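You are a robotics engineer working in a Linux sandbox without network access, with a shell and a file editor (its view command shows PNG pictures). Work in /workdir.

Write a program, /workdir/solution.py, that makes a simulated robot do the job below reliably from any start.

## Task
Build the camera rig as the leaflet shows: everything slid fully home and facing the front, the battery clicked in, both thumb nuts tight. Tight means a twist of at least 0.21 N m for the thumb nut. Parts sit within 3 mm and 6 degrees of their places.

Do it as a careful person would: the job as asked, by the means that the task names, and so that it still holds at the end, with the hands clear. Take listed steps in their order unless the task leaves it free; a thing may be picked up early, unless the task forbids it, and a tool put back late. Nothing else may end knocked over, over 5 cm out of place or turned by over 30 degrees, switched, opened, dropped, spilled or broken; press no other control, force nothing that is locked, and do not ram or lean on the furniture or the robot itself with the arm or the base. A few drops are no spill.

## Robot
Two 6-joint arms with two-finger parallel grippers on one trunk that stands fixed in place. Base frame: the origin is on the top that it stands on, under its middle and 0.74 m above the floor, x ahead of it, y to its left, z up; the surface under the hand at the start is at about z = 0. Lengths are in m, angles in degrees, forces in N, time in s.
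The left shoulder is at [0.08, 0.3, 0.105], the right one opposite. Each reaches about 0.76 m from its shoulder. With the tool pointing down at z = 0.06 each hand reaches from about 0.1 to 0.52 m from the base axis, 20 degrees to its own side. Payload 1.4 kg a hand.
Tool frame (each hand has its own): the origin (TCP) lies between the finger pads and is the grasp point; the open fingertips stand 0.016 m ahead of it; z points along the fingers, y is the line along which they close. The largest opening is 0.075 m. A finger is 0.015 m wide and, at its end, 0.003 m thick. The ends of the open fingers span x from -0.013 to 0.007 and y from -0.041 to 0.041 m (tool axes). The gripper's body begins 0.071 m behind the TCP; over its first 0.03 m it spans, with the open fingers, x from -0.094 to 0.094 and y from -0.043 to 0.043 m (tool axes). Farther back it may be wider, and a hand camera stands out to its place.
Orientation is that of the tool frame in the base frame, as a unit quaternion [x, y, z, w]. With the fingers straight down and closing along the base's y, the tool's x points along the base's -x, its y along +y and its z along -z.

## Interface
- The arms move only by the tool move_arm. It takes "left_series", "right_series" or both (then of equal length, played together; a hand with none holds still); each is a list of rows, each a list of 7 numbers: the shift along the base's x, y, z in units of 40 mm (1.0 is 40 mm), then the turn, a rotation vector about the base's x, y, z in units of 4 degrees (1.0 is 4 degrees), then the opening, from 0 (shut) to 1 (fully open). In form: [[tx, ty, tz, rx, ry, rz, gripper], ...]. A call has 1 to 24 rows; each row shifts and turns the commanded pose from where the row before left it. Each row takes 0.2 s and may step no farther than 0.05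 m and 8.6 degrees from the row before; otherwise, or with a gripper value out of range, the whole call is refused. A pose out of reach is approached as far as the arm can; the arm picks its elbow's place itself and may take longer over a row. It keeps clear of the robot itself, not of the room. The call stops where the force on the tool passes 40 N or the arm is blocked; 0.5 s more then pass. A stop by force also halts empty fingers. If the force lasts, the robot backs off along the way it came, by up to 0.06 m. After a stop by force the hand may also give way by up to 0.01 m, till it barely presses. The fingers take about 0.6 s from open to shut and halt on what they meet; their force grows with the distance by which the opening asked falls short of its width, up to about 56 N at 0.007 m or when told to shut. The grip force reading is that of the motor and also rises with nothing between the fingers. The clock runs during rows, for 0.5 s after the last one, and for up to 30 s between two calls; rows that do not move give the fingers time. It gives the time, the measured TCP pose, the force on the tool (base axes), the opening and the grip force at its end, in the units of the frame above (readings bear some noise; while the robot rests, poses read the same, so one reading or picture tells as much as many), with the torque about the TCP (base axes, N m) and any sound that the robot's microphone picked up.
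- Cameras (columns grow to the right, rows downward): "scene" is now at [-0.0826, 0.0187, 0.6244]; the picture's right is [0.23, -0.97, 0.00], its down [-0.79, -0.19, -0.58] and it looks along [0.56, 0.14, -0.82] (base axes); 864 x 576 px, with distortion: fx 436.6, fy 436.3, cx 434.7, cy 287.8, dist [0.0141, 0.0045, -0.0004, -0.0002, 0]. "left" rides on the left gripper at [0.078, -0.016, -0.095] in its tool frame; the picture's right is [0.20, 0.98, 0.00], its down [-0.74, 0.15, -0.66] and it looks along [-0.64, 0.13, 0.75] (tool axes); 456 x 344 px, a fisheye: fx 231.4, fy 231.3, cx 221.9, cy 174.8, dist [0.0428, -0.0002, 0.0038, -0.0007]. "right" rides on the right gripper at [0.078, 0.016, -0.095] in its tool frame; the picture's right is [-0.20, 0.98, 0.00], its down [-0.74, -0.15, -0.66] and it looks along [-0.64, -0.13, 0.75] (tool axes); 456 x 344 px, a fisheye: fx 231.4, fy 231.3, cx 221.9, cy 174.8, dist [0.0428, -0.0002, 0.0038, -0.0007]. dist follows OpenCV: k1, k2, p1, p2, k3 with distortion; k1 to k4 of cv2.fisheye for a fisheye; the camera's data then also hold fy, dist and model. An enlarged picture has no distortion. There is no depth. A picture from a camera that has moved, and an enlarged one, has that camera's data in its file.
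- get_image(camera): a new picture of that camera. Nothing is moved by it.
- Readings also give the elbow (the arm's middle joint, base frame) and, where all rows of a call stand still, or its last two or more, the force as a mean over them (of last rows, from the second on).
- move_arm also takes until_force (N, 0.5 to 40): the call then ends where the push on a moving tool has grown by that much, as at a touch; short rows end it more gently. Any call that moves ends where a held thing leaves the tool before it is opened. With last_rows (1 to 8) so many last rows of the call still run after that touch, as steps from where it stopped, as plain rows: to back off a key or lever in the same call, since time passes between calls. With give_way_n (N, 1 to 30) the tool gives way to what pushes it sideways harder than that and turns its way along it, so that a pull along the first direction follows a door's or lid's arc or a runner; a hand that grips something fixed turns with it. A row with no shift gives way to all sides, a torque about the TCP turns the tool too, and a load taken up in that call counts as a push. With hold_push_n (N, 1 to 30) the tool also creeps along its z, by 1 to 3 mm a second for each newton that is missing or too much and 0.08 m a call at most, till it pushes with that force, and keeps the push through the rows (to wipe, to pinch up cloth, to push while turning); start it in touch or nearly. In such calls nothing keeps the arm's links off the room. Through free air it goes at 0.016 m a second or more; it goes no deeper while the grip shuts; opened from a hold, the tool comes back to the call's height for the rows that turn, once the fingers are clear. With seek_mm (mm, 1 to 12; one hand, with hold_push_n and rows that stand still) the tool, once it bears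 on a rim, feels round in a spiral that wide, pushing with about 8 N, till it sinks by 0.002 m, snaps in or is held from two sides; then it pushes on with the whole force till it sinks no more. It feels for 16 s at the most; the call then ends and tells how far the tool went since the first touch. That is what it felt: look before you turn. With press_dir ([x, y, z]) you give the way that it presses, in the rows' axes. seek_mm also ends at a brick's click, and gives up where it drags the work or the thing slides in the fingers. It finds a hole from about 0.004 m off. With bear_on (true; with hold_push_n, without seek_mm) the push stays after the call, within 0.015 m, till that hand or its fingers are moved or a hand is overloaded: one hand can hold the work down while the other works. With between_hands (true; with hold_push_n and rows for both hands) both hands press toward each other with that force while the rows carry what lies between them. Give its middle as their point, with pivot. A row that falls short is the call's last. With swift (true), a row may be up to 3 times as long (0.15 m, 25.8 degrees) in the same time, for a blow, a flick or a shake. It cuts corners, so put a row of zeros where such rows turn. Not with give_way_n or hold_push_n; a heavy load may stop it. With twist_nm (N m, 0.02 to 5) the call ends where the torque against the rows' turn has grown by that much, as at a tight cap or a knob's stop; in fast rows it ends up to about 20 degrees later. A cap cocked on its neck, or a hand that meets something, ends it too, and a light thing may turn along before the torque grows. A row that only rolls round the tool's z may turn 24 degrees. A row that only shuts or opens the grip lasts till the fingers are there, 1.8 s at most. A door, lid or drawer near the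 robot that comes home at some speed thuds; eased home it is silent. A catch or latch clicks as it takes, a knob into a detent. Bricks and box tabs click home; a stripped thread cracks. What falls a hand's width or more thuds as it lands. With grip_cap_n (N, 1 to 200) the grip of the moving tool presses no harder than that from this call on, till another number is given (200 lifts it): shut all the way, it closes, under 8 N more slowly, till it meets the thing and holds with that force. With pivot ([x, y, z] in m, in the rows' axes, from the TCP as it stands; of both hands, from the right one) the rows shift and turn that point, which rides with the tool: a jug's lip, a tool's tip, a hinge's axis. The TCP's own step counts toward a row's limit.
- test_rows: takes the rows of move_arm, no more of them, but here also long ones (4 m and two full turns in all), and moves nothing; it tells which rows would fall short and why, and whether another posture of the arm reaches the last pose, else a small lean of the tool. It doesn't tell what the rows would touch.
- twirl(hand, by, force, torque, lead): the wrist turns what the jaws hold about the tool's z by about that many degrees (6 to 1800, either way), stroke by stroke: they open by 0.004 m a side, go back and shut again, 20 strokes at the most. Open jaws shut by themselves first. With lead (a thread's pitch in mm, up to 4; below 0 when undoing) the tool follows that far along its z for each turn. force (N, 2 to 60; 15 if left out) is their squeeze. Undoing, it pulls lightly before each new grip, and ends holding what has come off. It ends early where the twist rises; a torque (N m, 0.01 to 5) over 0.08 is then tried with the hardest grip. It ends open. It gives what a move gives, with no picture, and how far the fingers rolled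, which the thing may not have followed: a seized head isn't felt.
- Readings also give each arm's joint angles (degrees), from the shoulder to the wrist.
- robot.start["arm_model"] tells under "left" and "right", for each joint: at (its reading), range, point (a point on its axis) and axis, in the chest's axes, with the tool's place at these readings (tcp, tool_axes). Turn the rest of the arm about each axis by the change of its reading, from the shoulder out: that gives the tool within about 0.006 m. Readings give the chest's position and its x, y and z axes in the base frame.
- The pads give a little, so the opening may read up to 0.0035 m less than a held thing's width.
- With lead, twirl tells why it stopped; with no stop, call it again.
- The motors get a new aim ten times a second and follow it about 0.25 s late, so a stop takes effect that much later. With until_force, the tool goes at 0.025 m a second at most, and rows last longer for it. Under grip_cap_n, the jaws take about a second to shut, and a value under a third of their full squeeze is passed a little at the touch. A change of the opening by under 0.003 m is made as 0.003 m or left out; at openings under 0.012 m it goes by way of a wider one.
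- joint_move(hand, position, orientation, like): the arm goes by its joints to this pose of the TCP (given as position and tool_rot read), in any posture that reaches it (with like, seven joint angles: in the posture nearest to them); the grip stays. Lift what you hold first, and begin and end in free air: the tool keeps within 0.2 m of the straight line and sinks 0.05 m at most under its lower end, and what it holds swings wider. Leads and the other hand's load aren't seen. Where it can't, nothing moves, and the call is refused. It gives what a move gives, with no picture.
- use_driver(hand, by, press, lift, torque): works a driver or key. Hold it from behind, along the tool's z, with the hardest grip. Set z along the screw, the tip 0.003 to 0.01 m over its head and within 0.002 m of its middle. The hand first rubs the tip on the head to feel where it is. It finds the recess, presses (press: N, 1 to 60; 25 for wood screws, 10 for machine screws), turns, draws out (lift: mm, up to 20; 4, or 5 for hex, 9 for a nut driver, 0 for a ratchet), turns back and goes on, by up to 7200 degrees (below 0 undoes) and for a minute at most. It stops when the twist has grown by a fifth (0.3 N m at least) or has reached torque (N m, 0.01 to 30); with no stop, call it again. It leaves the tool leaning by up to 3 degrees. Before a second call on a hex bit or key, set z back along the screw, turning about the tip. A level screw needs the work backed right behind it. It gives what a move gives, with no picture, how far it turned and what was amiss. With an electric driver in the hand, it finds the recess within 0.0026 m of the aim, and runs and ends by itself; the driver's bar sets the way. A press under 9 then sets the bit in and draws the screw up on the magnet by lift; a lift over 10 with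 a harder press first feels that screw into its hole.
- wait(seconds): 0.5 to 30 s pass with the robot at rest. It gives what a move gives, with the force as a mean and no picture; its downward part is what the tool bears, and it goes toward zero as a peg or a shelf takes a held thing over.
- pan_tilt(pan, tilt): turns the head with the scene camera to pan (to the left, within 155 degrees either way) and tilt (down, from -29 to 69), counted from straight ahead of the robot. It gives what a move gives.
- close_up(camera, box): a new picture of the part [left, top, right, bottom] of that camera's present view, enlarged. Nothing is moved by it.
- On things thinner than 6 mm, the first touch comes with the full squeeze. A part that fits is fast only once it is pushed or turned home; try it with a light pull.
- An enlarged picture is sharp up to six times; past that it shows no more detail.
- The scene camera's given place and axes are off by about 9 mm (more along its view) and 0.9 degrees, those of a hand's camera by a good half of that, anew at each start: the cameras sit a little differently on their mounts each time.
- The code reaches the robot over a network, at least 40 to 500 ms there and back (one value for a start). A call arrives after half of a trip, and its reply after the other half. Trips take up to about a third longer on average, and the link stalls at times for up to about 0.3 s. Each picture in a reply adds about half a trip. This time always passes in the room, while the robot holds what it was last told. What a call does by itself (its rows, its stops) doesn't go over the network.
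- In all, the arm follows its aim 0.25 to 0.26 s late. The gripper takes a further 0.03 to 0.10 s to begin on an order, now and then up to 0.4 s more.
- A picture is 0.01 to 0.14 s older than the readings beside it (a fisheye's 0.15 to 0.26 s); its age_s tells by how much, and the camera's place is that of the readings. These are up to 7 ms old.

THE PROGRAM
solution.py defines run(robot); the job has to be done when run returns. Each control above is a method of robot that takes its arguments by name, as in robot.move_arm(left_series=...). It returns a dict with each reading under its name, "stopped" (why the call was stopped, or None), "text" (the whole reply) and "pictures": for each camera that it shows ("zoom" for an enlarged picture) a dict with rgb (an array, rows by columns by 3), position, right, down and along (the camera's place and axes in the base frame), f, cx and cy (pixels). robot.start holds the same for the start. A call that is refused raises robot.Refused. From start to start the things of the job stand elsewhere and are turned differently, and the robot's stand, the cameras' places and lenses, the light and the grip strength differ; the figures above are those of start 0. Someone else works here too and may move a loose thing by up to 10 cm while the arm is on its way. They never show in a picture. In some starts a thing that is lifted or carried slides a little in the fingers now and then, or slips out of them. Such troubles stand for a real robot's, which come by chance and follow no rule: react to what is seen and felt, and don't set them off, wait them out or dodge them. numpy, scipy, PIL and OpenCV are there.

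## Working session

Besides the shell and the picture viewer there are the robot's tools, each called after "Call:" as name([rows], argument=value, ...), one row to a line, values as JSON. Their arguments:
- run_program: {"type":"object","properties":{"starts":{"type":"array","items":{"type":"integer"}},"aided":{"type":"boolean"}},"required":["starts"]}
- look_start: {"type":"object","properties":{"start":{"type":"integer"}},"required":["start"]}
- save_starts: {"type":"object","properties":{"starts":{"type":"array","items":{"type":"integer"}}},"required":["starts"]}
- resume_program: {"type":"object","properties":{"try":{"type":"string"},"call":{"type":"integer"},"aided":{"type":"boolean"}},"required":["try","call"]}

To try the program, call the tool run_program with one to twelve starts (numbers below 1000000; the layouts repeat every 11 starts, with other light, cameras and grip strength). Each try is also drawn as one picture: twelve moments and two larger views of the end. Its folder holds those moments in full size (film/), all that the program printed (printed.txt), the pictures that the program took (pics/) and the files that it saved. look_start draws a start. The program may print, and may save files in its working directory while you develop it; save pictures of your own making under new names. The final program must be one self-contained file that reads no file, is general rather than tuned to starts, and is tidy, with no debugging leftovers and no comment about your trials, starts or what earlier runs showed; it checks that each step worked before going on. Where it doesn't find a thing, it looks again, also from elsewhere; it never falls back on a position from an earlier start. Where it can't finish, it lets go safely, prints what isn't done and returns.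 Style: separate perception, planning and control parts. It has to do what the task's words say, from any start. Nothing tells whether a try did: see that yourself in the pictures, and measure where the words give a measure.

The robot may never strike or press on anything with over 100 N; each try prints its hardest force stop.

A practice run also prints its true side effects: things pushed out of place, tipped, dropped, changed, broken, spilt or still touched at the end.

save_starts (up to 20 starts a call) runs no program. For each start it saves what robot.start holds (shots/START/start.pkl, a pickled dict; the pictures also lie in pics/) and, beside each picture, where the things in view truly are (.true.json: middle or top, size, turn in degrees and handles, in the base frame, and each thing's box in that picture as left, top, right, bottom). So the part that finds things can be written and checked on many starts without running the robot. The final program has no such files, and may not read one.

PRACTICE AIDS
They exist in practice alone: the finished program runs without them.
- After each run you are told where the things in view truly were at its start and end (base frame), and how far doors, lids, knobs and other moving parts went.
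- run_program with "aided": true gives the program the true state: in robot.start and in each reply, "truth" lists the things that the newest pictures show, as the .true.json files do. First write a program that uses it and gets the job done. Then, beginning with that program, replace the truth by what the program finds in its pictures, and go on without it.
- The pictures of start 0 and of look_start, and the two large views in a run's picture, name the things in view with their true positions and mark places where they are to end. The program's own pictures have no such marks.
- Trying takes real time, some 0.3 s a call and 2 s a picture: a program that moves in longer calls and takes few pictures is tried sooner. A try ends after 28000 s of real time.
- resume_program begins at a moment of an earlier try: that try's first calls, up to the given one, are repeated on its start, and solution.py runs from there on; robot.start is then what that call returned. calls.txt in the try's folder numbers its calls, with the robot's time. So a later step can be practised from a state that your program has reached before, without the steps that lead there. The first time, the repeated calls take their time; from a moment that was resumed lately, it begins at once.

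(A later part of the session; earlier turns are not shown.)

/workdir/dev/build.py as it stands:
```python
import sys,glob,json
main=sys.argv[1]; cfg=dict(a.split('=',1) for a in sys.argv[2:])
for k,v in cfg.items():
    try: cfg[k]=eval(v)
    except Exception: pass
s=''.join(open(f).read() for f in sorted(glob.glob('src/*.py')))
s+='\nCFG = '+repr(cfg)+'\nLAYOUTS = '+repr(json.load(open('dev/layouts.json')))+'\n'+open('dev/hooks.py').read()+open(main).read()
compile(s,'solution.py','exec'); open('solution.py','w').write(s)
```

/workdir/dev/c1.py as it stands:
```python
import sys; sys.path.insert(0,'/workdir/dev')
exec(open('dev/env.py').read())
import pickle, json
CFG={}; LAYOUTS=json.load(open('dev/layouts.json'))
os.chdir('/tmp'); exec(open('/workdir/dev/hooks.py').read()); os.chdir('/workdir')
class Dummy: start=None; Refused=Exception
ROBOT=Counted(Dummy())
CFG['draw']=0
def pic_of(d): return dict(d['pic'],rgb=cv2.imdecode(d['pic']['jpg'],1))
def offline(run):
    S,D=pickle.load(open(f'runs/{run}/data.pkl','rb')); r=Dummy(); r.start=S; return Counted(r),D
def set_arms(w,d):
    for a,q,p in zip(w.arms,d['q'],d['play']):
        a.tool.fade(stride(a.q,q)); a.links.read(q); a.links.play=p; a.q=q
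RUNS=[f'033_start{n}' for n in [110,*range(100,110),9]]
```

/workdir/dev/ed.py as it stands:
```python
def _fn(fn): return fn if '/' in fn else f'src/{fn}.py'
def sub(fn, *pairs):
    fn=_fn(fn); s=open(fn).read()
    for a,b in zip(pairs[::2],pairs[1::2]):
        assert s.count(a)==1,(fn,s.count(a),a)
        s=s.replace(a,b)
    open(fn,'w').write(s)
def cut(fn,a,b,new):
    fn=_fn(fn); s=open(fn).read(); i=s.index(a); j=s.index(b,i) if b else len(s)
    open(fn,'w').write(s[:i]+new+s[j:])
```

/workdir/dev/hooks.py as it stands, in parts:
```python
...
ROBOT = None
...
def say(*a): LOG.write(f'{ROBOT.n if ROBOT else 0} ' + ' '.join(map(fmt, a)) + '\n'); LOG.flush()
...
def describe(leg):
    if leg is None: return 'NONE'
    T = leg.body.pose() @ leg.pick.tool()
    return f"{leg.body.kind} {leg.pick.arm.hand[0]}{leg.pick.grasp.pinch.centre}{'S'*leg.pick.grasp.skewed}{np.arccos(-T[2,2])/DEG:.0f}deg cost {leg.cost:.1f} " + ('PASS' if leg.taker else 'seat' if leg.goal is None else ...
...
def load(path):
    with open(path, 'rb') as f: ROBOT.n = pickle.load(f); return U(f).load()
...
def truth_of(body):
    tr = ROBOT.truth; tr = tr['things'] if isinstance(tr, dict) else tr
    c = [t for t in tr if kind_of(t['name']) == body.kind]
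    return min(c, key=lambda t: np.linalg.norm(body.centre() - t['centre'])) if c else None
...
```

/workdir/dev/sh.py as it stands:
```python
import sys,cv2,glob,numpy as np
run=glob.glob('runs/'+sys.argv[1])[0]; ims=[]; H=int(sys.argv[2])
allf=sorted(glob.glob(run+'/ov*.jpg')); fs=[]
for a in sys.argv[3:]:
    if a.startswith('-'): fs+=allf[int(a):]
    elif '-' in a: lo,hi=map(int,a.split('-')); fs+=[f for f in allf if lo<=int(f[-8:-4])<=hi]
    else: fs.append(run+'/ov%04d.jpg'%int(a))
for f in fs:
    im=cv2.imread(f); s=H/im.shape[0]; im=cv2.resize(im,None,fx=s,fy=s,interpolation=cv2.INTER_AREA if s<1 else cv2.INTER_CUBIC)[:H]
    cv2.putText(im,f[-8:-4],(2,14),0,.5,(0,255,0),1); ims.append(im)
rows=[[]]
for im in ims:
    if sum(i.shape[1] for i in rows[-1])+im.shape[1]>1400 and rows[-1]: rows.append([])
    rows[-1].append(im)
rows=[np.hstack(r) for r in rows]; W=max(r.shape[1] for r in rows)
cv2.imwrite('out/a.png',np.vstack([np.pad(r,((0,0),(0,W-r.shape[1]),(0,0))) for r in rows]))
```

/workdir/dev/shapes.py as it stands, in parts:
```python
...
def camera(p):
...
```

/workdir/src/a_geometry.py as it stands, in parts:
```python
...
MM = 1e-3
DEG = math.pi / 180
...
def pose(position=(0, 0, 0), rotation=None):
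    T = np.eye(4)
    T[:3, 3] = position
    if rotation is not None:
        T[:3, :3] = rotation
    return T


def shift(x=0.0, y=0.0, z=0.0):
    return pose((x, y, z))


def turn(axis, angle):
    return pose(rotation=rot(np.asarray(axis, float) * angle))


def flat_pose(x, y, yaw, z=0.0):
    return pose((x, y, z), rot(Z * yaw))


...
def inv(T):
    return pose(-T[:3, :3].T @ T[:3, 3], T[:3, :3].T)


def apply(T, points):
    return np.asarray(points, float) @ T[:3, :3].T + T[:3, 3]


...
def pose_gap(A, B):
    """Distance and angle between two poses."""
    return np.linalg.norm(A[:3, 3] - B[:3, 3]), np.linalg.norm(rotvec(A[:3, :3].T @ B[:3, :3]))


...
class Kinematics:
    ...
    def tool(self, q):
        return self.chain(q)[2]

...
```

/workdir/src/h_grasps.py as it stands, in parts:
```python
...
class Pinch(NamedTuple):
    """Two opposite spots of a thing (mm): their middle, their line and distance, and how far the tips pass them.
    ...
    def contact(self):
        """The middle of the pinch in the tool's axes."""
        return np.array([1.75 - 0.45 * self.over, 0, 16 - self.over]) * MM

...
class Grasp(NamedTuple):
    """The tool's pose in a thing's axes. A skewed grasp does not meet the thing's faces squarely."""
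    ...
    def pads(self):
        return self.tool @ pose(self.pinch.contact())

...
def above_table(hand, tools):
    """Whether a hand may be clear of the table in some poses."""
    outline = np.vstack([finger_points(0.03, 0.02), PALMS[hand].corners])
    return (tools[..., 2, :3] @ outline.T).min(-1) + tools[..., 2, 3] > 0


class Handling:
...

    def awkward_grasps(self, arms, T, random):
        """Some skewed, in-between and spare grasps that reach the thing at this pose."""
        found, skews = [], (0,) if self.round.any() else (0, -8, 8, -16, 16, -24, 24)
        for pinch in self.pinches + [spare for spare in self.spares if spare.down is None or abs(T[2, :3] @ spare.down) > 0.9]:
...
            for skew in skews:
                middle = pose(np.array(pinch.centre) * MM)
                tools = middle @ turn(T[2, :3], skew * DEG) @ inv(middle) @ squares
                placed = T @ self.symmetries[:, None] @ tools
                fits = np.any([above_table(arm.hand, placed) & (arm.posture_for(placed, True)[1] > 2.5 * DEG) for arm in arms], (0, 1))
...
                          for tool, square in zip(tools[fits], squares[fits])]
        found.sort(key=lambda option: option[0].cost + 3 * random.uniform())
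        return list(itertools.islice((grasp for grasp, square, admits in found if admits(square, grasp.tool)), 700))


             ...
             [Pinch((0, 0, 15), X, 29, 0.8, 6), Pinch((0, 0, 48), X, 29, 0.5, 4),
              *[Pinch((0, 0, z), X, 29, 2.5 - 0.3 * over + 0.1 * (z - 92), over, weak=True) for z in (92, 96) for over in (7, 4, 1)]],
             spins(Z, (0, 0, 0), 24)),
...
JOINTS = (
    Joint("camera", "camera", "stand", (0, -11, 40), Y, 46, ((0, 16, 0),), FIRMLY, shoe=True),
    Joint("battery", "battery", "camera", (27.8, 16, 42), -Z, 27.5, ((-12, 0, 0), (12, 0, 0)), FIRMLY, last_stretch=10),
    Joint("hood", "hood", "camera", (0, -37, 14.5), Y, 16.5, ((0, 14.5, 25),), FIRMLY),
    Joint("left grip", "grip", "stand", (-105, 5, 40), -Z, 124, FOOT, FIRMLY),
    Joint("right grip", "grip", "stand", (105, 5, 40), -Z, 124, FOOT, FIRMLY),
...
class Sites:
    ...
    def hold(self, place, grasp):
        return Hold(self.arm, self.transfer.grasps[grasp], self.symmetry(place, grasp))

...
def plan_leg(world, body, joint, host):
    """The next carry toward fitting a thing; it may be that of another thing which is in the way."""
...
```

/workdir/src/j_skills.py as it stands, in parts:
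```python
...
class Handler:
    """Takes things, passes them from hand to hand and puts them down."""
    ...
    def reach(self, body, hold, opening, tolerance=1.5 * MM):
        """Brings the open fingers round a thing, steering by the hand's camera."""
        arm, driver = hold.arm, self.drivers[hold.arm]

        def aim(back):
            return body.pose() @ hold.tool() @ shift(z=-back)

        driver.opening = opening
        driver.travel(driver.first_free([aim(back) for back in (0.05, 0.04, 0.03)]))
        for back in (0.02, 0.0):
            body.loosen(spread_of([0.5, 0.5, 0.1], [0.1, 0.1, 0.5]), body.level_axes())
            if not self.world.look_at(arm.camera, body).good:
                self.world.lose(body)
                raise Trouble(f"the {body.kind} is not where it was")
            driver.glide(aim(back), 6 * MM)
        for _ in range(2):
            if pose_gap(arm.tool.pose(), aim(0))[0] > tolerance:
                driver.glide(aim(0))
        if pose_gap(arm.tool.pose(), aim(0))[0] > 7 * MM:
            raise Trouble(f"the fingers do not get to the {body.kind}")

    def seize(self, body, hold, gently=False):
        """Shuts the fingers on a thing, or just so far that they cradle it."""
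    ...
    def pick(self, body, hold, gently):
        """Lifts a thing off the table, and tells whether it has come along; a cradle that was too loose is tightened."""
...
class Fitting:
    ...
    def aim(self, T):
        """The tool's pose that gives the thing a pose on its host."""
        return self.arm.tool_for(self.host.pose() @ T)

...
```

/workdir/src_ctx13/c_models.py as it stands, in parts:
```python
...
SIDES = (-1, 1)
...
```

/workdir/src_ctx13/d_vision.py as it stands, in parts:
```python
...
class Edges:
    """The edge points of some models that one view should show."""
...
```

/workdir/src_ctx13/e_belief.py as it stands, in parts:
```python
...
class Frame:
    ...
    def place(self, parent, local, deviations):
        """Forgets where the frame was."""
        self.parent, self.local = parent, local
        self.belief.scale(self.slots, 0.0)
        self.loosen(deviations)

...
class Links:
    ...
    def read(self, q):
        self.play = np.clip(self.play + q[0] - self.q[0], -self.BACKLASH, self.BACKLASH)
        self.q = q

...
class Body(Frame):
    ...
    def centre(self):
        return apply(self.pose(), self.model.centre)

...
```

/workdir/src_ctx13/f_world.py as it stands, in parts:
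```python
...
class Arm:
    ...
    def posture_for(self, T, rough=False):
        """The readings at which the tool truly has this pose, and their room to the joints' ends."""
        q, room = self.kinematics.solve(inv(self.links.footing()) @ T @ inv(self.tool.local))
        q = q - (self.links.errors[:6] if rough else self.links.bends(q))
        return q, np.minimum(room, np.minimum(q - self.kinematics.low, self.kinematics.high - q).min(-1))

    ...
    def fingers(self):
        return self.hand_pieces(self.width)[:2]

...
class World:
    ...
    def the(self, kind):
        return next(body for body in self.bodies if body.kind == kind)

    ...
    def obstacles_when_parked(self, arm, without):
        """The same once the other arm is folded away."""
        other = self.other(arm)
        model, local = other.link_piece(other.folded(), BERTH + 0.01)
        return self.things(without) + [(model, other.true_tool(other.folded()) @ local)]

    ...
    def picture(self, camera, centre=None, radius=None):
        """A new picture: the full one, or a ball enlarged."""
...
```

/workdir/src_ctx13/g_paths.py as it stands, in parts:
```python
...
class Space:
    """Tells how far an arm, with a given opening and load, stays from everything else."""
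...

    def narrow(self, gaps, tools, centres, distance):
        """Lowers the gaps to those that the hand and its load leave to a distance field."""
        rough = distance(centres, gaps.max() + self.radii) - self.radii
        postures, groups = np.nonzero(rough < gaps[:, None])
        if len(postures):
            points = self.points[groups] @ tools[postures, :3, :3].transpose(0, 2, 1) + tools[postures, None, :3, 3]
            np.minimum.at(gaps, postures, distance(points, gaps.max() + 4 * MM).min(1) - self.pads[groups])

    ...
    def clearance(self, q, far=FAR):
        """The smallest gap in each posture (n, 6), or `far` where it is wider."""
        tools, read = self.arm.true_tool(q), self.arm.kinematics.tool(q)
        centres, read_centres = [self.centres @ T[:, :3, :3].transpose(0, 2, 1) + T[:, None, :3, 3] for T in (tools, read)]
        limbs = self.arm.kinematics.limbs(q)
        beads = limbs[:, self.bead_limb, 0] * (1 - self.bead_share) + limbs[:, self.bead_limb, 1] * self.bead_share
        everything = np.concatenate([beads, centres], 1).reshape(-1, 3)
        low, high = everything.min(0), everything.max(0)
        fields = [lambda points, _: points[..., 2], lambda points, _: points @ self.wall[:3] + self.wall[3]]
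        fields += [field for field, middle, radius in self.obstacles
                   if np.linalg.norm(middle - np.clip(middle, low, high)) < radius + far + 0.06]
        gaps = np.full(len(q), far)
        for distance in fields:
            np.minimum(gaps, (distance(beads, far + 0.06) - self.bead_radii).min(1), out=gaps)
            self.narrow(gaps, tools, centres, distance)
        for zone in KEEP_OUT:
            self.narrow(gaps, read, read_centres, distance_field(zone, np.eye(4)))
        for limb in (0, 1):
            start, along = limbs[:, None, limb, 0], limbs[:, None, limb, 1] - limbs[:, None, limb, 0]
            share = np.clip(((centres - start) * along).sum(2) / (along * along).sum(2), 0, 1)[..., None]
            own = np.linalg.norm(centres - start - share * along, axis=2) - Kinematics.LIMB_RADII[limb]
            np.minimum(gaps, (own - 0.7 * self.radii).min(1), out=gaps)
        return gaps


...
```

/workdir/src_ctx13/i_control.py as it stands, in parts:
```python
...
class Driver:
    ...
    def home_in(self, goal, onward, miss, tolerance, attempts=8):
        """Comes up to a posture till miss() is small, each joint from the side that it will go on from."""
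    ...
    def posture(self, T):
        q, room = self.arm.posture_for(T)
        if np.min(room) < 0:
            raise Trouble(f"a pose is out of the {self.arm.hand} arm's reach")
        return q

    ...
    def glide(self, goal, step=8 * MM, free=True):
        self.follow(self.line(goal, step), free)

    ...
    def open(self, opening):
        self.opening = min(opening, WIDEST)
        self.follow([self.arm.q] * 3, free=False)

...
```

Call:
resume_program(try="078_start135", call=242, aided=true)

```text
start 135: the program ran to its end; ended at 1251 s after 401 calls; force stops 1, the hardest at 40 N; side effects: none; picture: runs/079_start135/film.png
truly, at the start (base frame, m): rig stand middle [0.455, 0.049, 0.082], turned -136.0 degrees; compact camera middle [0.61, 0.232, 0.035], turned -101.0 degrees; lens hood middle [0.729, 0.278, 0.025], turned -5.0 degrees; wooden grip middle [0.819, 0.283, 0.048], turned 62.0 degrees; wooden grip middle [0.272, -0.206, 0.048], turned 15.0 degrees; top bar middle [0.356, 0.287, 0.009], turned 74.0 degrees; camera light middle [0.177, -0.149, 0.03], turned 114.0 degrees; colour filter middle [0.231, -0.03, 0.034], turned -109.0 degrees; shotgun microphone middle [0.232, 0.108, 0.024], turned 37.0 degrees; foam windshield middle [0.135, -0.009, 0.015], turned 165.0 degrees; camera battery middle [0.483, 0.233, 0.022], turned -111.0 degrees; thumb nut middle [0.429, 0.18, 0.008], turned -147.0 degrees; thumb nut middle [0.296, 0.044, 0.008], turned 104.0 degrees; filter holder middle [0.231, -0.03, 0.011], turned -109.0 degrees; rig leaflet middle [0.611, -0.116, 0.273], turned -135.0 degrees
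truly, at the end (base frame, m): rig stand middle [0.455, 0.049, 0.082], turned -136.0 degrees; compact camera middle [0.447, 0.058, 0.075], turned -137.0 degrees; lens hood middle [0.422, 0.084, 0.079], turned -137.0 degrees; wooden grip middle [0.875, 0.284, 0.015], turned 91.0 degrees; wooden grip middle [0.534, 0.118, 0.088], turned 91.0 degrees; top bar middle [0.356, 0.287, 0.009], turned 74.0 degrees; camera light middle [0.177, -0.149, 0.03], turned 114.0 degrees; shotgun microphone middle [0.232, 0.108, 0.024], turned 37.0 degrees; foam windshield middle [0.135, -0.009, 0.015], turned 165.0 degrees; thumb nut middle [0.429, 0.18, 0.008], turned -147.0 degrees; thumb nut middle [0.296, 0.044, 0.008], turned 104.0 degrees; rig leaflet middle [0.611, -0.116, 0.273], turned -135.0 degrees
Setback: no grasp takes the grip to its seat.
Setback: the fingers have missed the grip.
Setback: a pose is out of the left arm's reach.
Setback: no grasp takes the grip to its seat.
Setback: the grip is not to be found.
Setback: the grip is not to be found.
Setback: the grip is not to be found.
```

```bash
cd /workdir; head -30 runs/079_start135/log.txt | cut -c1-150; grep -E "^2(4[89]|5[0-9]) |^ *2(4[89]|5[0-9])" runs/079_start135/calls.txt | cut -c1-400 | head -14; cat /tmp/o3
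```

```text
242 ===== left grip cpu 1 16:00:46
242   plan_leg NONE
242 TROUBLE no grasp takes the grip to its seat
242 ===== left grip cpu 1 16:00:47
245   go_to_lookout 39 left [0.72 0.34 0.27]
247      see l grip 0.98 343mm [-14.1 2.6 0.0 0.0 0.5 -0.1] WIDE
247   bear_out grip ok
247   plan_leg grip l(0, 0, 92)82deg cost 12.4 put [0.62 0.25]
249   overlook True
251      see l grip 1.08 218mm [-1.3 2.0 0.6 0.3 0.1 -1.1] 
253      see l grip 1.12 221mm [-1.0 0.6 -0.6 -0.1 0.2 -0.0] 
256   reach [-3.5 0.1 1.2 -0.0 -0.1 -0.1]
257 TROUBLE the fingers have missed the grip
257 ===== left grip cpu 3 16:01:02
260   plan_leg grip l(0, 0, 96)82deg cost 12.6 put [0.62 0.25]
262   overlook True
264      see l grip 0.92 198mm [14.9 -10.5 -0.3 0.0 0.1 0.0] WIDE
266      see l grip 0.93 196mm [-3.4 -0.9 0.3 0.1 0.0 -0.3] 
266 TROUBLE a pose is out of the left arm's reach
266 ===== left grip cpu 5 16:01:10
266   plan_leg NONE
266 TROUBLE no grasp takes the grip to its seat
266 ===== left grip cpu 5 16:01:11
267   go_to_lookout 39 left [0.71 0.27 0.2 ]
269      see l grip 0.13 353mm [5.5 4.0 2.2 0.4 -0.8 -0.3]  BAD
269   lose grip
269   bear_out grip lost
269   search left missing ['grip'] cpu 6
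270   go_to_lookout 40 left [0.36 0.3  0.24]
271      see l bar 1.11 1278mm [2.2 -2.0 -0.8 -0.4 -0.3 -0.1] 
248 484.0 s move_arm
249 484.4 s get_image
250 487.5 s move_arm
251 487.9 s close_up
252 490.2 s move_arm
253 490.6 s close_up
254 492.9 s move_arm
255 494.5 s move_arm
256 495.9 s move_arm
257 497.8 s move_arm
258 499.1 s move_arm
259 501.0 s move_arm
L0 cal5 d[ 32. -25.] stand [ 0.48 -0.01] 15s
L1 cal5 d[-25.  33.] stand [0.41 0.14] 27s
    camera [0.42 0.34 0.04]: camera l(-38, 16, 60)0deg cost 4.6 seat
L2 cal9 d[4. 4.] stand [0.49 0.17] 11s
L3 cal3 d[-20. -23.] stand [0.44 0.03] 10s
L4 cal4 d[-33.  19.] stand [0.39 0.22] 13s
L5 cal2 d[15. 26.] stand [0.46 0.33] 14s
L6 cal9 d[ 32. -21.] stand [0.44 0.14] 9s
L7 cal2 d[  1. -22.] stand [0.54 0.08] 18s
    left nut STROKE 24
    filter [ 0.36 -0.08  0.03]: NONE
L8 cal3 d[ 31. -18.] stand [ 0.48 -0.2 ] 16s
L9 cal8 d[28. 30.] stand [0.43 0.12] 11s
L10 cal4 d[-28. -17.] stand [0.4  0.03] 10s
L0 cal9 d[-14.  22.] stand [0.41 0.04] 16s
L1 cal2 d[ 10. -10.] stand [0.44 0.1 ] 31s
    camera [0.44 0.29 0.04]: camera l(-38, 16, 60)10deg cost 4.7 seat
    filter [ 0.5  -0.12  0.03]: filter r(0, 0, 33)55deg cost 7.0 PASS
L2 cal2 d[16.  7.] stand [0.49 0.18] 9s
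L3 cal4 d[-5. 15.] stand [0.45 0.07] 9s
L4 cal9 d[-22.  -4.] stand [0.4 0.2] 9s
L5 cal6 d[-10. -14.] stand [0.44 0.29] 9s
L6 cal6 d[-16.  30.] stand [0.39 0.19] 8s
    windshield [0.09 0.18 0.02]: NONE
L7 cal3 d[23. 31.] stand [0.56 0.14] 16s
    hood [0.77 0.41 0.02]: grip l(0, 0, 48)40deg cost 0.6 put [0.1  0.13] | hood l(-26, 0, 38)60deg cost 7.7 put [0.27 0.03] | hood l(0, 0, 25)50deg cost 1.0 seat
    left nut STROKE 42
    filter [ 0.39 -0.03  0.03]: NONE
L8 cal2 d[ 20. -30.] stand [ 0.46 -0.21] 15s
L9 cal1 d[34. 24.] stand [0.43 0.12] 9s
    hood [0.78 0.29 0.02]: NONE
    windshield [0.26 0.27 0.02]: windshield l(0, -2, 15.5)5deg cost 4.6 seat
L10 cal9 d[19.  9.] stand [0.46 0.06] 10s
L0 cal8 d[-18.  21.] stand [0.42 0.04] 13s
L1 cal0 d[ 31. -26.] stand [0.47 0.08] 18s
    filter [ 0.51 -0.14  0.03]: filter r(0, 0, 33)55deg cost 7.0 PASS
L2 cal7 d[13. 27.] stand [0.5  0.19] 10s
L3 cal0 d[-14.  20.] stand [0.43 0.07] 9s
    left grip [0.83 0.25 0.05]: grip l(0, 0, 89)80deg cost 5.0 seat
L4 cal8 d[  6. -32.] stand [0.44 0.17] 11s
L5 cal1 d[ 32. -15.] stand [0.44 0.28] 15s
L6 cal4 d[-20. -13.] stand [0.39 0.15] 9s
    windshield [0.08 0.13 0.02]: NONE
L7 cal9 d[-32. -16.] stand [0.51 0.1 ] 9s
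L8 cal7 d[1. 5.] stand [ 0.41 -0.18] 13s
L9 cal2 d[ 3. 16.] stand [0.4  0.11] 16s
L10 cal7 d[-23. -12.] stand [0.4  0.04] 8s
L0 cal7 d[ 1. 33.] stand [0.42 0.05] 14s
    camera [0.6  0.22 0.04]: camera l(38, 16, 60)30deg cost 4.7 seat
L1 cal10 d[-8. 20.] stand [0.43 0.13] 14s
    camera [0.46 0.32 0.04]: camera l(38, 16, 60)10deg cost 5.0 seat
L2 cal6 d[  2. -21.] stand [0.48 0.15] 12s
L3 cal9 d[-3. 12.] stand [0.46 0.06] 9s
L4 cal9 d[-3.  7.] stand [0.43 0.21] 9s
L5 cal2 d[14. 14.] stand [0.46 0.31] 7s
    windshield [ 0.48 -0.1   0.02]: windshield r(0, -2, 15.5)5deg cost 5.9 seat
L6 cal6 d[-2. 18.] stand [0.41 0.18] 8s
    camera [0.57 0.32 0.04]: camera l(38, 16, 60)10deg cost 5.3 seat
    windshield [0.11 0.2  0.02]: NONE
L7 cal0 d[-17.  15.] stand [0.52 0.13] 8s
L8 cal7 d[ -6. -12.] stand [ 0.42 -0.19] 12s
L9 cal4 d[-23.  -7.] stand [0.37 0.09] 16s
L10 cal4 d[ 29. -34.] stand [0.47 0.02] 10s
```

```bash
cd /workdir && cat > dev/m11.py <<'E'
exec(open('/workdir/dev/m10.py').read()) if False else None
E
python3 - <<'E'
s=open('/workdir/dev/m10.py').read()
s+='''
def snap(s, body, arm, tag):
    w = s.world
    for cam, c, r in ((arm.camera, apply(arm.tool.pose(), [0, 0, .01]), .05), (w.scene, apply(arm.tool.pose(), [.02, 0, 0]), .06)):
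        v = w.picture(cam, c, r); im = (255 * (v.rgb[:, :, ::-1] / 255.) ** .7).astype('u1').copy()
        models = [(body.model, body.pose())] + [(m, arm.tool.pose() @ l) for m, l in arm.fingers()]
        px = Edges(v, cam.pose(), [m for m, _ in models], [T for _, T in models], range(3), 3, 1500).pixels
        for x, y in np.rint(px).astype(int):
            if 0 <= y < im.shape[0] and 0 <= x < im.shape[1]: im[y, x] = (255, 0, 255)
        cv2.imwrite(f'ov{ROBOT.n:04d}.jpg', im)
    t = truth_of(body)
    say('SNAP', tag, t and t['centre'], body.centre() * 1e3, 'tool', arm.tool.pose()[:3, 3] * 1e3, 'q', (arm.q / DEG).tolist(), f'w {arm.width/MM:.1f}')
_seize = Handler.seize
def _sz(s, body, hold, *a):
    snap(s, body, hold.arm, f'before {hold.grasp.pinch}')
    try: _seize(s, body, hold, *a)
    finally: snap(s, body, hold.arm, 'after')
Handler.seize = _sz
'''
open('/workdir/dev/m11.py','w').write(s)
E
python3 dev/build.py dev/m11.py state=078_start135/state_hood.pkl until="left grip" setbacks=1
```

```text
(no output)
```

Call:
resume_program(try="078_start135", call=242, aided=true)

```text
start 135: the program ran to its end; ended at 501 s after 19 calls; force stops 0; side effects: none; picture: runs/080_start135/film.png
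truly, at the start (base frame, m): rig stand middle [0.455, 0.049, 0.082], turned -136.0 degrees; compact camera middle [0.61, 0.232, 0.035], turned -101.0 degrees; lens hood middle [0.729, 0.278, 0.025], turned -5.0 degrees; wooden grip middle [0.819, 0.283, 0.048], turned 62.0 degrees; wooden grip middle [0.272, -0.206, 0.048], turned 15.0 degrees; top bar middle [0.356, 0.287, 0.009], turned 74.0 degrees; camera light middle [0.177, -0.149, 0.03], turned 114.0 degrees; colour filter middle [0.231, -0.03, 0.034], turned -109.0 degrees; shotgun microphone middle [0.232, 0.108, 0.024], turned 37.0 degrees; foam windshield middle [0.135, -0.009, 0.015], turned 165.0 degrees; camera battery middle [0.483, 0.233, 0.022], turned -111.0 degrees; thumb nut middle [0.429, 0.18, 0.008], turned -147.0 degrees; thumb nut middle [0.296, 0.044, 0.008], turned 104.0 degrees; filter holder middle [0.231, -0.03, 0.011], turned -109.0 degrees; rig leaflet middle [0.611, -0.116, 0.273], turned -135.0 degrees
truly, at the end (base frame, m): rig stand middle [0.455, 0.049, 0.082], turned -136.0 degrees; compact camera middle [0.447, 0.058, 0.075], turned -137.0 degrees; lens hood middle [0.423, 0.084, 0.079], turned -137.0 degrees; wooden grip middle [0.871, 0.275, 0.015], turned 80.0 degrees; wooden grip middle [0.272, -0.206, 0.048], turned 15.0 degrees; top bar middle [0.356, 0.287, 0.009], turned 74.0 degrees; camera light middle [0.177, -0.149, 0.03], turned 114.0 degrees; colour filter middle [0.231, -0.03, 0.034], turned -109.0 degrees; shotgun microphone middle [0.232, 0.108, 0.024], turned 37.0 degrees; foam windshield middle [0.135, -0.009, 0.015], turned 165.0 degrees; camera battery middle [0.438, 0.026, 0.103], turned -137.0 degrees; thumb nut middle [0.429, 0.18, 0.008],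 turned -147.0 degrees; thumb nut middle [0.296, 0.044, 0.008], turned 104.0 degrees
Setback: no grasp takes the grip to its seat.
Setback: the fingers have missed the grip.
```

```bash
cd /workdir && cat runs/080_start135/log.txt | cut -c1-330; python3 dev/sh.py 080_start135 480 257 258 260 261
```

```text
242 ===== left grip cpu 1 16:11:05
242   plan_leg NONE
242 TROUBLE no grasp takes the grip to its seat
242 ===== left grip cpu 1 16:11:05
245   go_to_lookout 39 left [0.72 0.34 0.27]
247      see l grip 0.98 345mm [-14.0 2.0 -0.1 -0.0 0.6 0.1] WIDE
247   bear_out grip ok
247   plan_leg grip l(0, 0, 92)82deg cost 12.5 put [0.62 0.25]
249   overlook True
251      see l grip 1.08 223mm [-1.5 2.4 0.9 0.3 0.1 -1.0] 
253      see l grip 1.13 221mm [-1.0 0.8 -0.7 -0.0 0.2 0.0] 
256   reach [-1.9 -0.5 0.9 0.0 -0.1 -0.1]
258 SNAP before Pinch(centre=(0, 0, 92), axis=array([1., 0., 0.]), width=29, cost=2.2, over=1, soft=False, down=None, weak=True) [0.819, 0.283, 0.048] [823.38 282.87  47.67] tool [809.96 281.92  97.33] q [-2.013103159952766, 78.17232983181856, 22.500637171431407, -0.38348703054258676, 4.084019263441369, -2.995267518384172] w 52.
259 TROUBLE the fingers have missed the grip
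261 SNAP after [0.871, 0.275, 0.015] [823.38 282.87  47.67] tool [810.18 282.2   95.21] q [-2.0022719393572075, 79.4483699155547, 20.02705764208948, 1.2101749311818248, 4.2059662712155514, -3.102494154414379] w 0.0
261 ===== left grip cpu 4 16:11:26
261 FINISHED ['camera', 'battery', 'hood'] cpu 4 16:11:26
```

View /workdir/out/a.png

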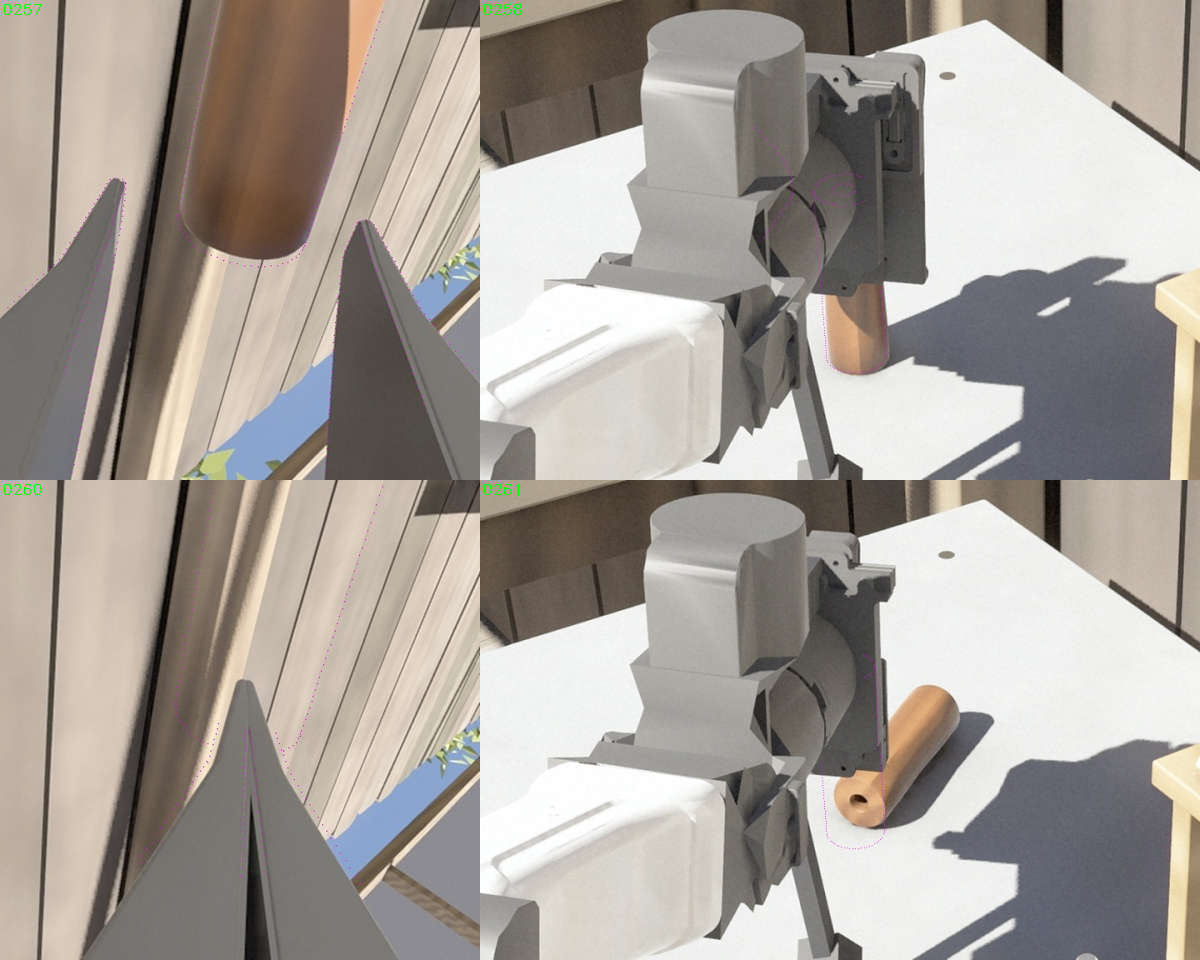

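```bash
cd /workdir && cat > /tmp/t1.py <<'E'
exec(open('dev/c1.py').read())
job=load('/workdir/runs/078_start135/state_hood.pkl'); w=job.world
b=max((b for b in w.bodies if b.kind=='grip'),key=lambda b:b.centre()[0])
b.place(None,flat_pose(.824,.283,0),np.zeros(6))
arm=w.arms[0]
sp=Space(arm,w.obstacles_when_parked(arm,[b]),w.wall,0.045)
for z in (78,84,88):
  for over in (7,):
    for roll in (-45,-35,-25,-15,0,15,25,35,45):
      p=Pinch((0,0,z),Y,29,0,over); out=[]; pads=pose(p.contact())
      Ts=np.array([b.pose()@turn(Z,yaw*DEG)@p.tool(a,side)@pads@turn(Z,roll*DEG)@inv(pads) for yaw in range(-24,25,4) for a in np.arange(0,360,2.) for side in SIDES])
      q,room=arm.posture_for(Ts); ok=room>0
      if not ok.any(): continue
      c=sp.clearance(q[ok]); r=room[ok]; good=c>2*MM
      if good.any():
          i=r[good].argmax(); T=Ts[ok][good][i]; print(z,over,roll,f"lean {np.arccos(-T[2,2])/DEG:.0f} r{r[good][i]/DEG:.0f} c{c[good][i]/MM:.0f}",(q[ok][good][i]/DEG).round())
E
python3 /tmp/t1.py
```

```text
78 7 -45 lean 90 r10 c2 [ -1.  78.  39. -24.  10. -48.]
78 7 -35 lean 84 r6 c3 [ -1.  78.  30. -10.  10. -39.]
84 7 -45 lean 92 r10 c4 [ -1.  78.  40. -27.  10. -47.]
84 7 -35 lean 86 r8 c5 [ -2.  77.  33. -14.  10. -38.]
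84 7 -25 lean 82 r1 c4 [ -1.  83.  18.  -0.   5. -28.]
84 7 45 lean 80 r3 c6 [ -1.  81.  20.   0. -11.  44.]
88 7 -45 lean 94 r10 c4 [ -1.  78.  40. -30.  10. -47.]
88 7 -35 lean 88 r9 c5 [ -2.  77.  36. -18.  10. -38.]
88 7 -25 lean 84 r5 c4 [ -1.  79.  26.  -7.   5. -28.]
88 7 45 lean 82 r5 c5 [ -1.  78.  27.  -6. -11.  44.]
```

```bash
cd /workdir && python3 - <<'E'
exec(open('dev/ed.py').read())
sub('g_paths','''    def narrow(self, gaps, tools, centres, distance):
        """Lowers the gaps to those that the hand and its load leave to a distance field."""''','''    def narrow(self, gaps, tools, centres, distance, padding=1.0):
        """Lowers the gaps to those that the hand and its load leave to a distance field; a plane needs no padding."""''',
'''.min(1) - self.pads[groups])''','''.min(1) - padding * self.pads[groups])''',
'''            self.narrow(gaps, tools, centres, distance)
''','''            self.narrow(gaps, tools, centres, distance, distance is not fields[0])
''')
cut('h_grasps','    def awkward_grasps','LYING = ','''    def skewed_tools(self, pinch, squares, upright):
        """Some grasps turned a little: about the upright, or for a weak pinch so as to lift the hand's camera."""
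        middle, pads = pose(np.array(pinch.centre) * MM), pose(pinch.contact())
        if pinch.weak:
            return [(skew, squares @ pads @ turn(Z, skew * DEG) @ inv(pads)) for skew in (0, -12, 12)]
        return [(skew, middle @ turn(upright, skew * DEG) @ inv(middle) @ squares)
                for skew in ((0,) if self.round.any() else (0, -8, 8, -16, 16, -24, 24))]

    def awkward_grasps(self, arms, T, random):
        """Some skewed, in-between and spare grasps that reach the thing at this pose."""
        found = []
        for pinch in self.pinches + [spare for spare in self.spares if spare.down is None or abs(T[2, :3] @ spare.down) > 0.9]:
            admits, squares = self.admits(pinch), pinch.tools(2 if pinch.weak else 5)
            for skew, tools in self.skewed_tools(pinch, squares, T[2, :3]):
                placed = T @ self.symmetries[:, None] @ tools
                fits = np.any([above_table(arm.hand, placed) & (arm.posture_for(placed, True)[1] > 2.5 * DEG) for arm in arms], (0, 1))
                found += [(Grasp(tool, pinch, pinch.cost + abs(skew) / 12, abs(skew) > 10), square, admits)
                          for tool, square in zip(tools[fits], squares[fits])]
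        found.sort(key=lambda option: option[0].cost + 3 * random.uniform())
        return list(itertools.islice((grasp for grasp, square, admits in found if admits(square, grasp.tool)), 700))


''')
sub('h_grasps','''              *[Pinch((0, 0, z), X, 29, 2.5 - 0.3 * over + 0.1 * (z - 92), over, weak=True) for z in (92, 96) for over in (7, 4, 1)]],''',
'''              *[Pinch((0, 0, z), X, 29, 4.5 - 0.6 * over + 0.15 * (z - 88), over, weak=True) for z in (88, 92) for over in (7, 5, 3)]],''')
sub('j_skills','''        for _ in range(2):
            if pose_gap(arm.tool.pose(), aim(0))[0] > tolerance:
                driver.glide(aim(0))
        if pose_gap(arm.tool.pose(), aim(0))[0] > 7 * MM:
''','''        for _ in range(2):
            if miss() > tolerance:
                driver.glide(aim(0))
        if tolerance + MM < miss() < 0.012:
            driver.home_in(*driver.posture(np.array([aim(0), aim(-MM)])), miss, tolerance, 4)
        if miss() > (3 if hold.grasp.pinch.weak else 7) * MM:
''','''            return body.pose() @ hold.tool() @ shift(z=-back)

''','''            return body.pose() @ hold.tool() @ shift(z=-back)

        def miss():
            return pose_gap(arm.tool.pose(), aim(0))[0]

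''')
E
cat > /tmp/t1.py <<'E'
exec(open('dev/c1.py').read())
job=load('/workdir/runs/078_start135/state_hood.pkl'); w=job.world
b=max((b for b in w.bodies if b.kind=='grip'),key=lambda b:b.centre()[0])
for x in (.815,.82,.824,.828,.832,.836):
    b.place(None,flat_pose(x,.283,0),np.zeros(6)); t0=time.time()
    leg=plan_leg(w,b,JOINTS[3],w.the('stand'))
    if leg is None: print(x,None); continue
    arm=leg.pick.arm; q,room=arm.posture_for(b.pose()@leg.pick.tool())
    print(x,describe(leg),leg.pick.grasp.pinch.over,(q/DEG).round(),room/DEG,Space(arm,w.obstacles_when_parked(arm,[b]),w.wall,0.045).clearance(q[None])/MM,time.time()-t0)
E
python3 /tmp/t1.py
```

```text
0.815 grip l(0, 0, 89)80deg cost 4.9 seat 6 [-1. 76. 28. -2.  2. -3.] 5.649229696905536 [7.78] 0.5130655765533447
0.82 grip l(0, 0, 92)82deg cost 9.3 put [0.62 0.25] 7 [-1. 79. 23. -2.  2. -3.] 3.5792904575660667 [5.63] 1.3948545455932617
0.824 grip l(0, 0, 92)S84deg cost 12.3 put [ 0.32 -0.12] 7 [ -1.  80.  22.  -4.   1. -15.] 3.321725525689821 [3.87] 1.279689073562622
0.828 grip l(0, 0, 92)S84deg cost 16.3 put [ 0.32 -0.12] 3 [ -1.  81.  21.  -3.   1. -15.] 2.7488856074214834 [6.04] 1.1556227207183838
0.832 None
0.836 None
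```

```bash
cd /workdir && ls && wc -l src/*.py && ls runs | tail -20
```

```text
dev
old
out
pics
runs
shots
solution.py
src
src_ctx10
src_ctx11
src_ctx12
src_ctx13
src_ctx6
src_ctx8
src_ctx9
start0
   214 src/a_geometry.py
   259 src/b_solids.py
   118 src/c_models.py
   247 src/d_vision.py
   142 src/d_wsearch.py
   227 src/e_belief.py
   316 src/f_world.py
   256 src/f_xfinder.py
   146 src/g_paths.py
   607 src/h_grasps.py
    54 src/h_looks.py
   275 src/i_control.py
   137 src/i_scout.py
   660 src/j_skills.py
   114 src/k_job.py
  3772 total
073_start128
073_start130
073_start131
074_start104
075_start104
076_start105
077_start105
078_start132
078_start133
078_start134
078_start135
078_start136
078_start137
078_start138
078_start139
078_start140
078_start141
078_start142
079_start135
080_start135
```

```bash
cd /workdir && cat dev/build.py && cat dev/m11.py && cat dev/m10.py && cat dev/lg.sh
```

```text
import sys,glob,json
main=sys.argv[1]; cfg=dict(a.split('=',1) for a in sys.argv[2:])
for k,v in cfg.items():
    try: cfg[k]=eval(v)
    except Exception: pass
s=''.join(open(f).read() for f in sorted(glob.glob('src/*.py')))
s+='\nCFG = '+repr(cfg)+'\nLAYOUTS = '+repr(json.load(open('dev/layouts.json')))+'\n'+open('dev/hooks.py').read()+open(main).read()
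compile(s,'solution.py','exec'); open('solution.py','w').write(s)
class Stop(BaseException): pass
_fit = Job.fit
def _f(s, joint, tol):
    if s.fitting is None and (s.done or ['start'])[-1] not in s.__dict__.setdefault('saved', []):
        s.saved.append((s.done or ['start'])[-1]); save(s, s.saved[-1])
        if CFG.get('until') == s.saved[-1]: raise Stop
    say('=====', joint.name, f'cpu {time.process_time():.0f}', time.strftime('%H:%M:%S'))
    if s.world.setbacks > CFG.get('setbacks', 99): raise Stop
    _fit(s, joint, tol)
Job.fit = _f
def run(robot):
    global ROBOT
    ROBOT = Counted(robot)
    if 'state' in CFG: job = load('/workdir/runs/' + CFG['state'])
    else:
        if robot.start.get('truth'): TRUE.extend(layout_of(robot))
        job = Job(ROBOT)
    JOB.append(job)
    if 'depth' in CFG: job.handler.cradle_depth = CFG['depth'] * MM
    try:
        if 'state' in CFG: job.scout.start = lambda: None
        if CFG.get('until') == 'found':
            job.persist(job.scout.start, 1); job.persist(lambda: job.scout.find_missing(8), 1); say('END', [f'{b.kind[:4]} {off(b.kind, b.pose())} c{b.certainty:.0f}' for b in job.world.known()], 'MISSING', [b.kind for b in job.world.missing()])
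        else: job.run()
    except Stop: pass
    say('FINISHED', job.done, f'cpu {time.process_time():.0f}', time.strftime('%H:%M:%S'))

def snap(s, body, arm, tag):
    w = s.world
    for cam, c, r in ((arm.camera, apply(arm.tool.pose(), [0, 0, .01]), .05), (w.scene, apply(arm.tool.pose(), [.02, 0, 0]), .06)):
        v = w.picture(cam, c, r); im = (255 * (v.rgb[:, :, ::-1] / 255.) ** .7).astype('u1').copy()
        models = [(body.model, body.pose())] + [(m, arm.tool.pose() @ l) for m, l in arm.fingers()]
        px = Edges(v, cam.pose(), [m for m, _ in models], [T for _, T in models], range(3), 3, 1500).pixels
        for x, y in np.rint(px).astype(int):
            if 0 <= y < im.shape[0] and 0 <= x < im.shape[1]: im[y, x] = (255, 0, 255)
        cv2.imwrite(f'ov{ROBOT.n:04d}.jpg', im)
    t = truth_of(body)
    say('SNAP', tag, t and t['centre'], body.centre() * 1e3, 'tool', arm.tool.pose()[:3, 3] * 1e3, 'q', (arm.q / DEG).tolist(), f'w {arm.width/MM:.1f}')
_seize = Handler.seize
def _sz(s, body, hold, *a):
    snap(s, body, hold.arm, f'before {hold.grasp.pinch}')
    try: _seize(s, body, hold, *a)
    finally: snap(s, body, hold.arm, 'after')
Handler.seize = _sz
class Stop(BaseException): pass
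_fit = Job.fit
def _f(s, joint, tol):
    if s.fitting is None and (s.done or ['start'])[-1] not in s.__dict__.setdefault('saved', []):
        s.saved.append((s.done or ['start'])[-1]); save(s, s.saved[-1])
        if CFG.get('until') == s.saved[-1]: raise Stop
    say('=====', joint.name, f'cpu {time.process_time():.0f}', time.strftime('%H:%M:%S'))
    if s.world.setbacks > CFG.get('setbacks', 99): raise Stop
    _fit(s, joint, tol)
Job.fit = _f
def run(robot):
    global ROBOT
    ROBOT = Counted(robot)
    if 'state' in CFG: job = load('/workdir/runs/' + CFG['state'])
    else:
        if robot.start.get('truth'): TRUE.extend(layout_of(robot))
        job = Job(ROBOT)
    JOB.append(job)
    if 'depth' in CFG: job.handler.cradle_depth = CFG['depth'] * MM
    try:
        if 'state' in CFG: job.scout.start = lambda: None
        if CFG.get('until') == 'found':
            job.persist(job.scout.start, 1); job.persist(lambda: job.scout.find_missing(8), 1); say('END', [f'{b.kind[:4]} {off(b.kind, b.pose())} c{b.certainty:.0f}' for b in job.world.known()], 'MISSING', [b.kind for b in job.world.missing()])
        else: job.run()
    except Stop: pass
    say('FINISHED', job.done, f'cpu {time.process_time():.0f}', time.strftime('%H:%M:%S'))
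#!/bin/bash
for r in runs/$1*; do echo $r; grep -vE "  see.*([^DE]|D )$|SAVED|check_load|  reach|seize|slide_to${2:+|$2}" $r/log.txt | sed -E 's/ +/ /g' | cut -c1-150; done
```

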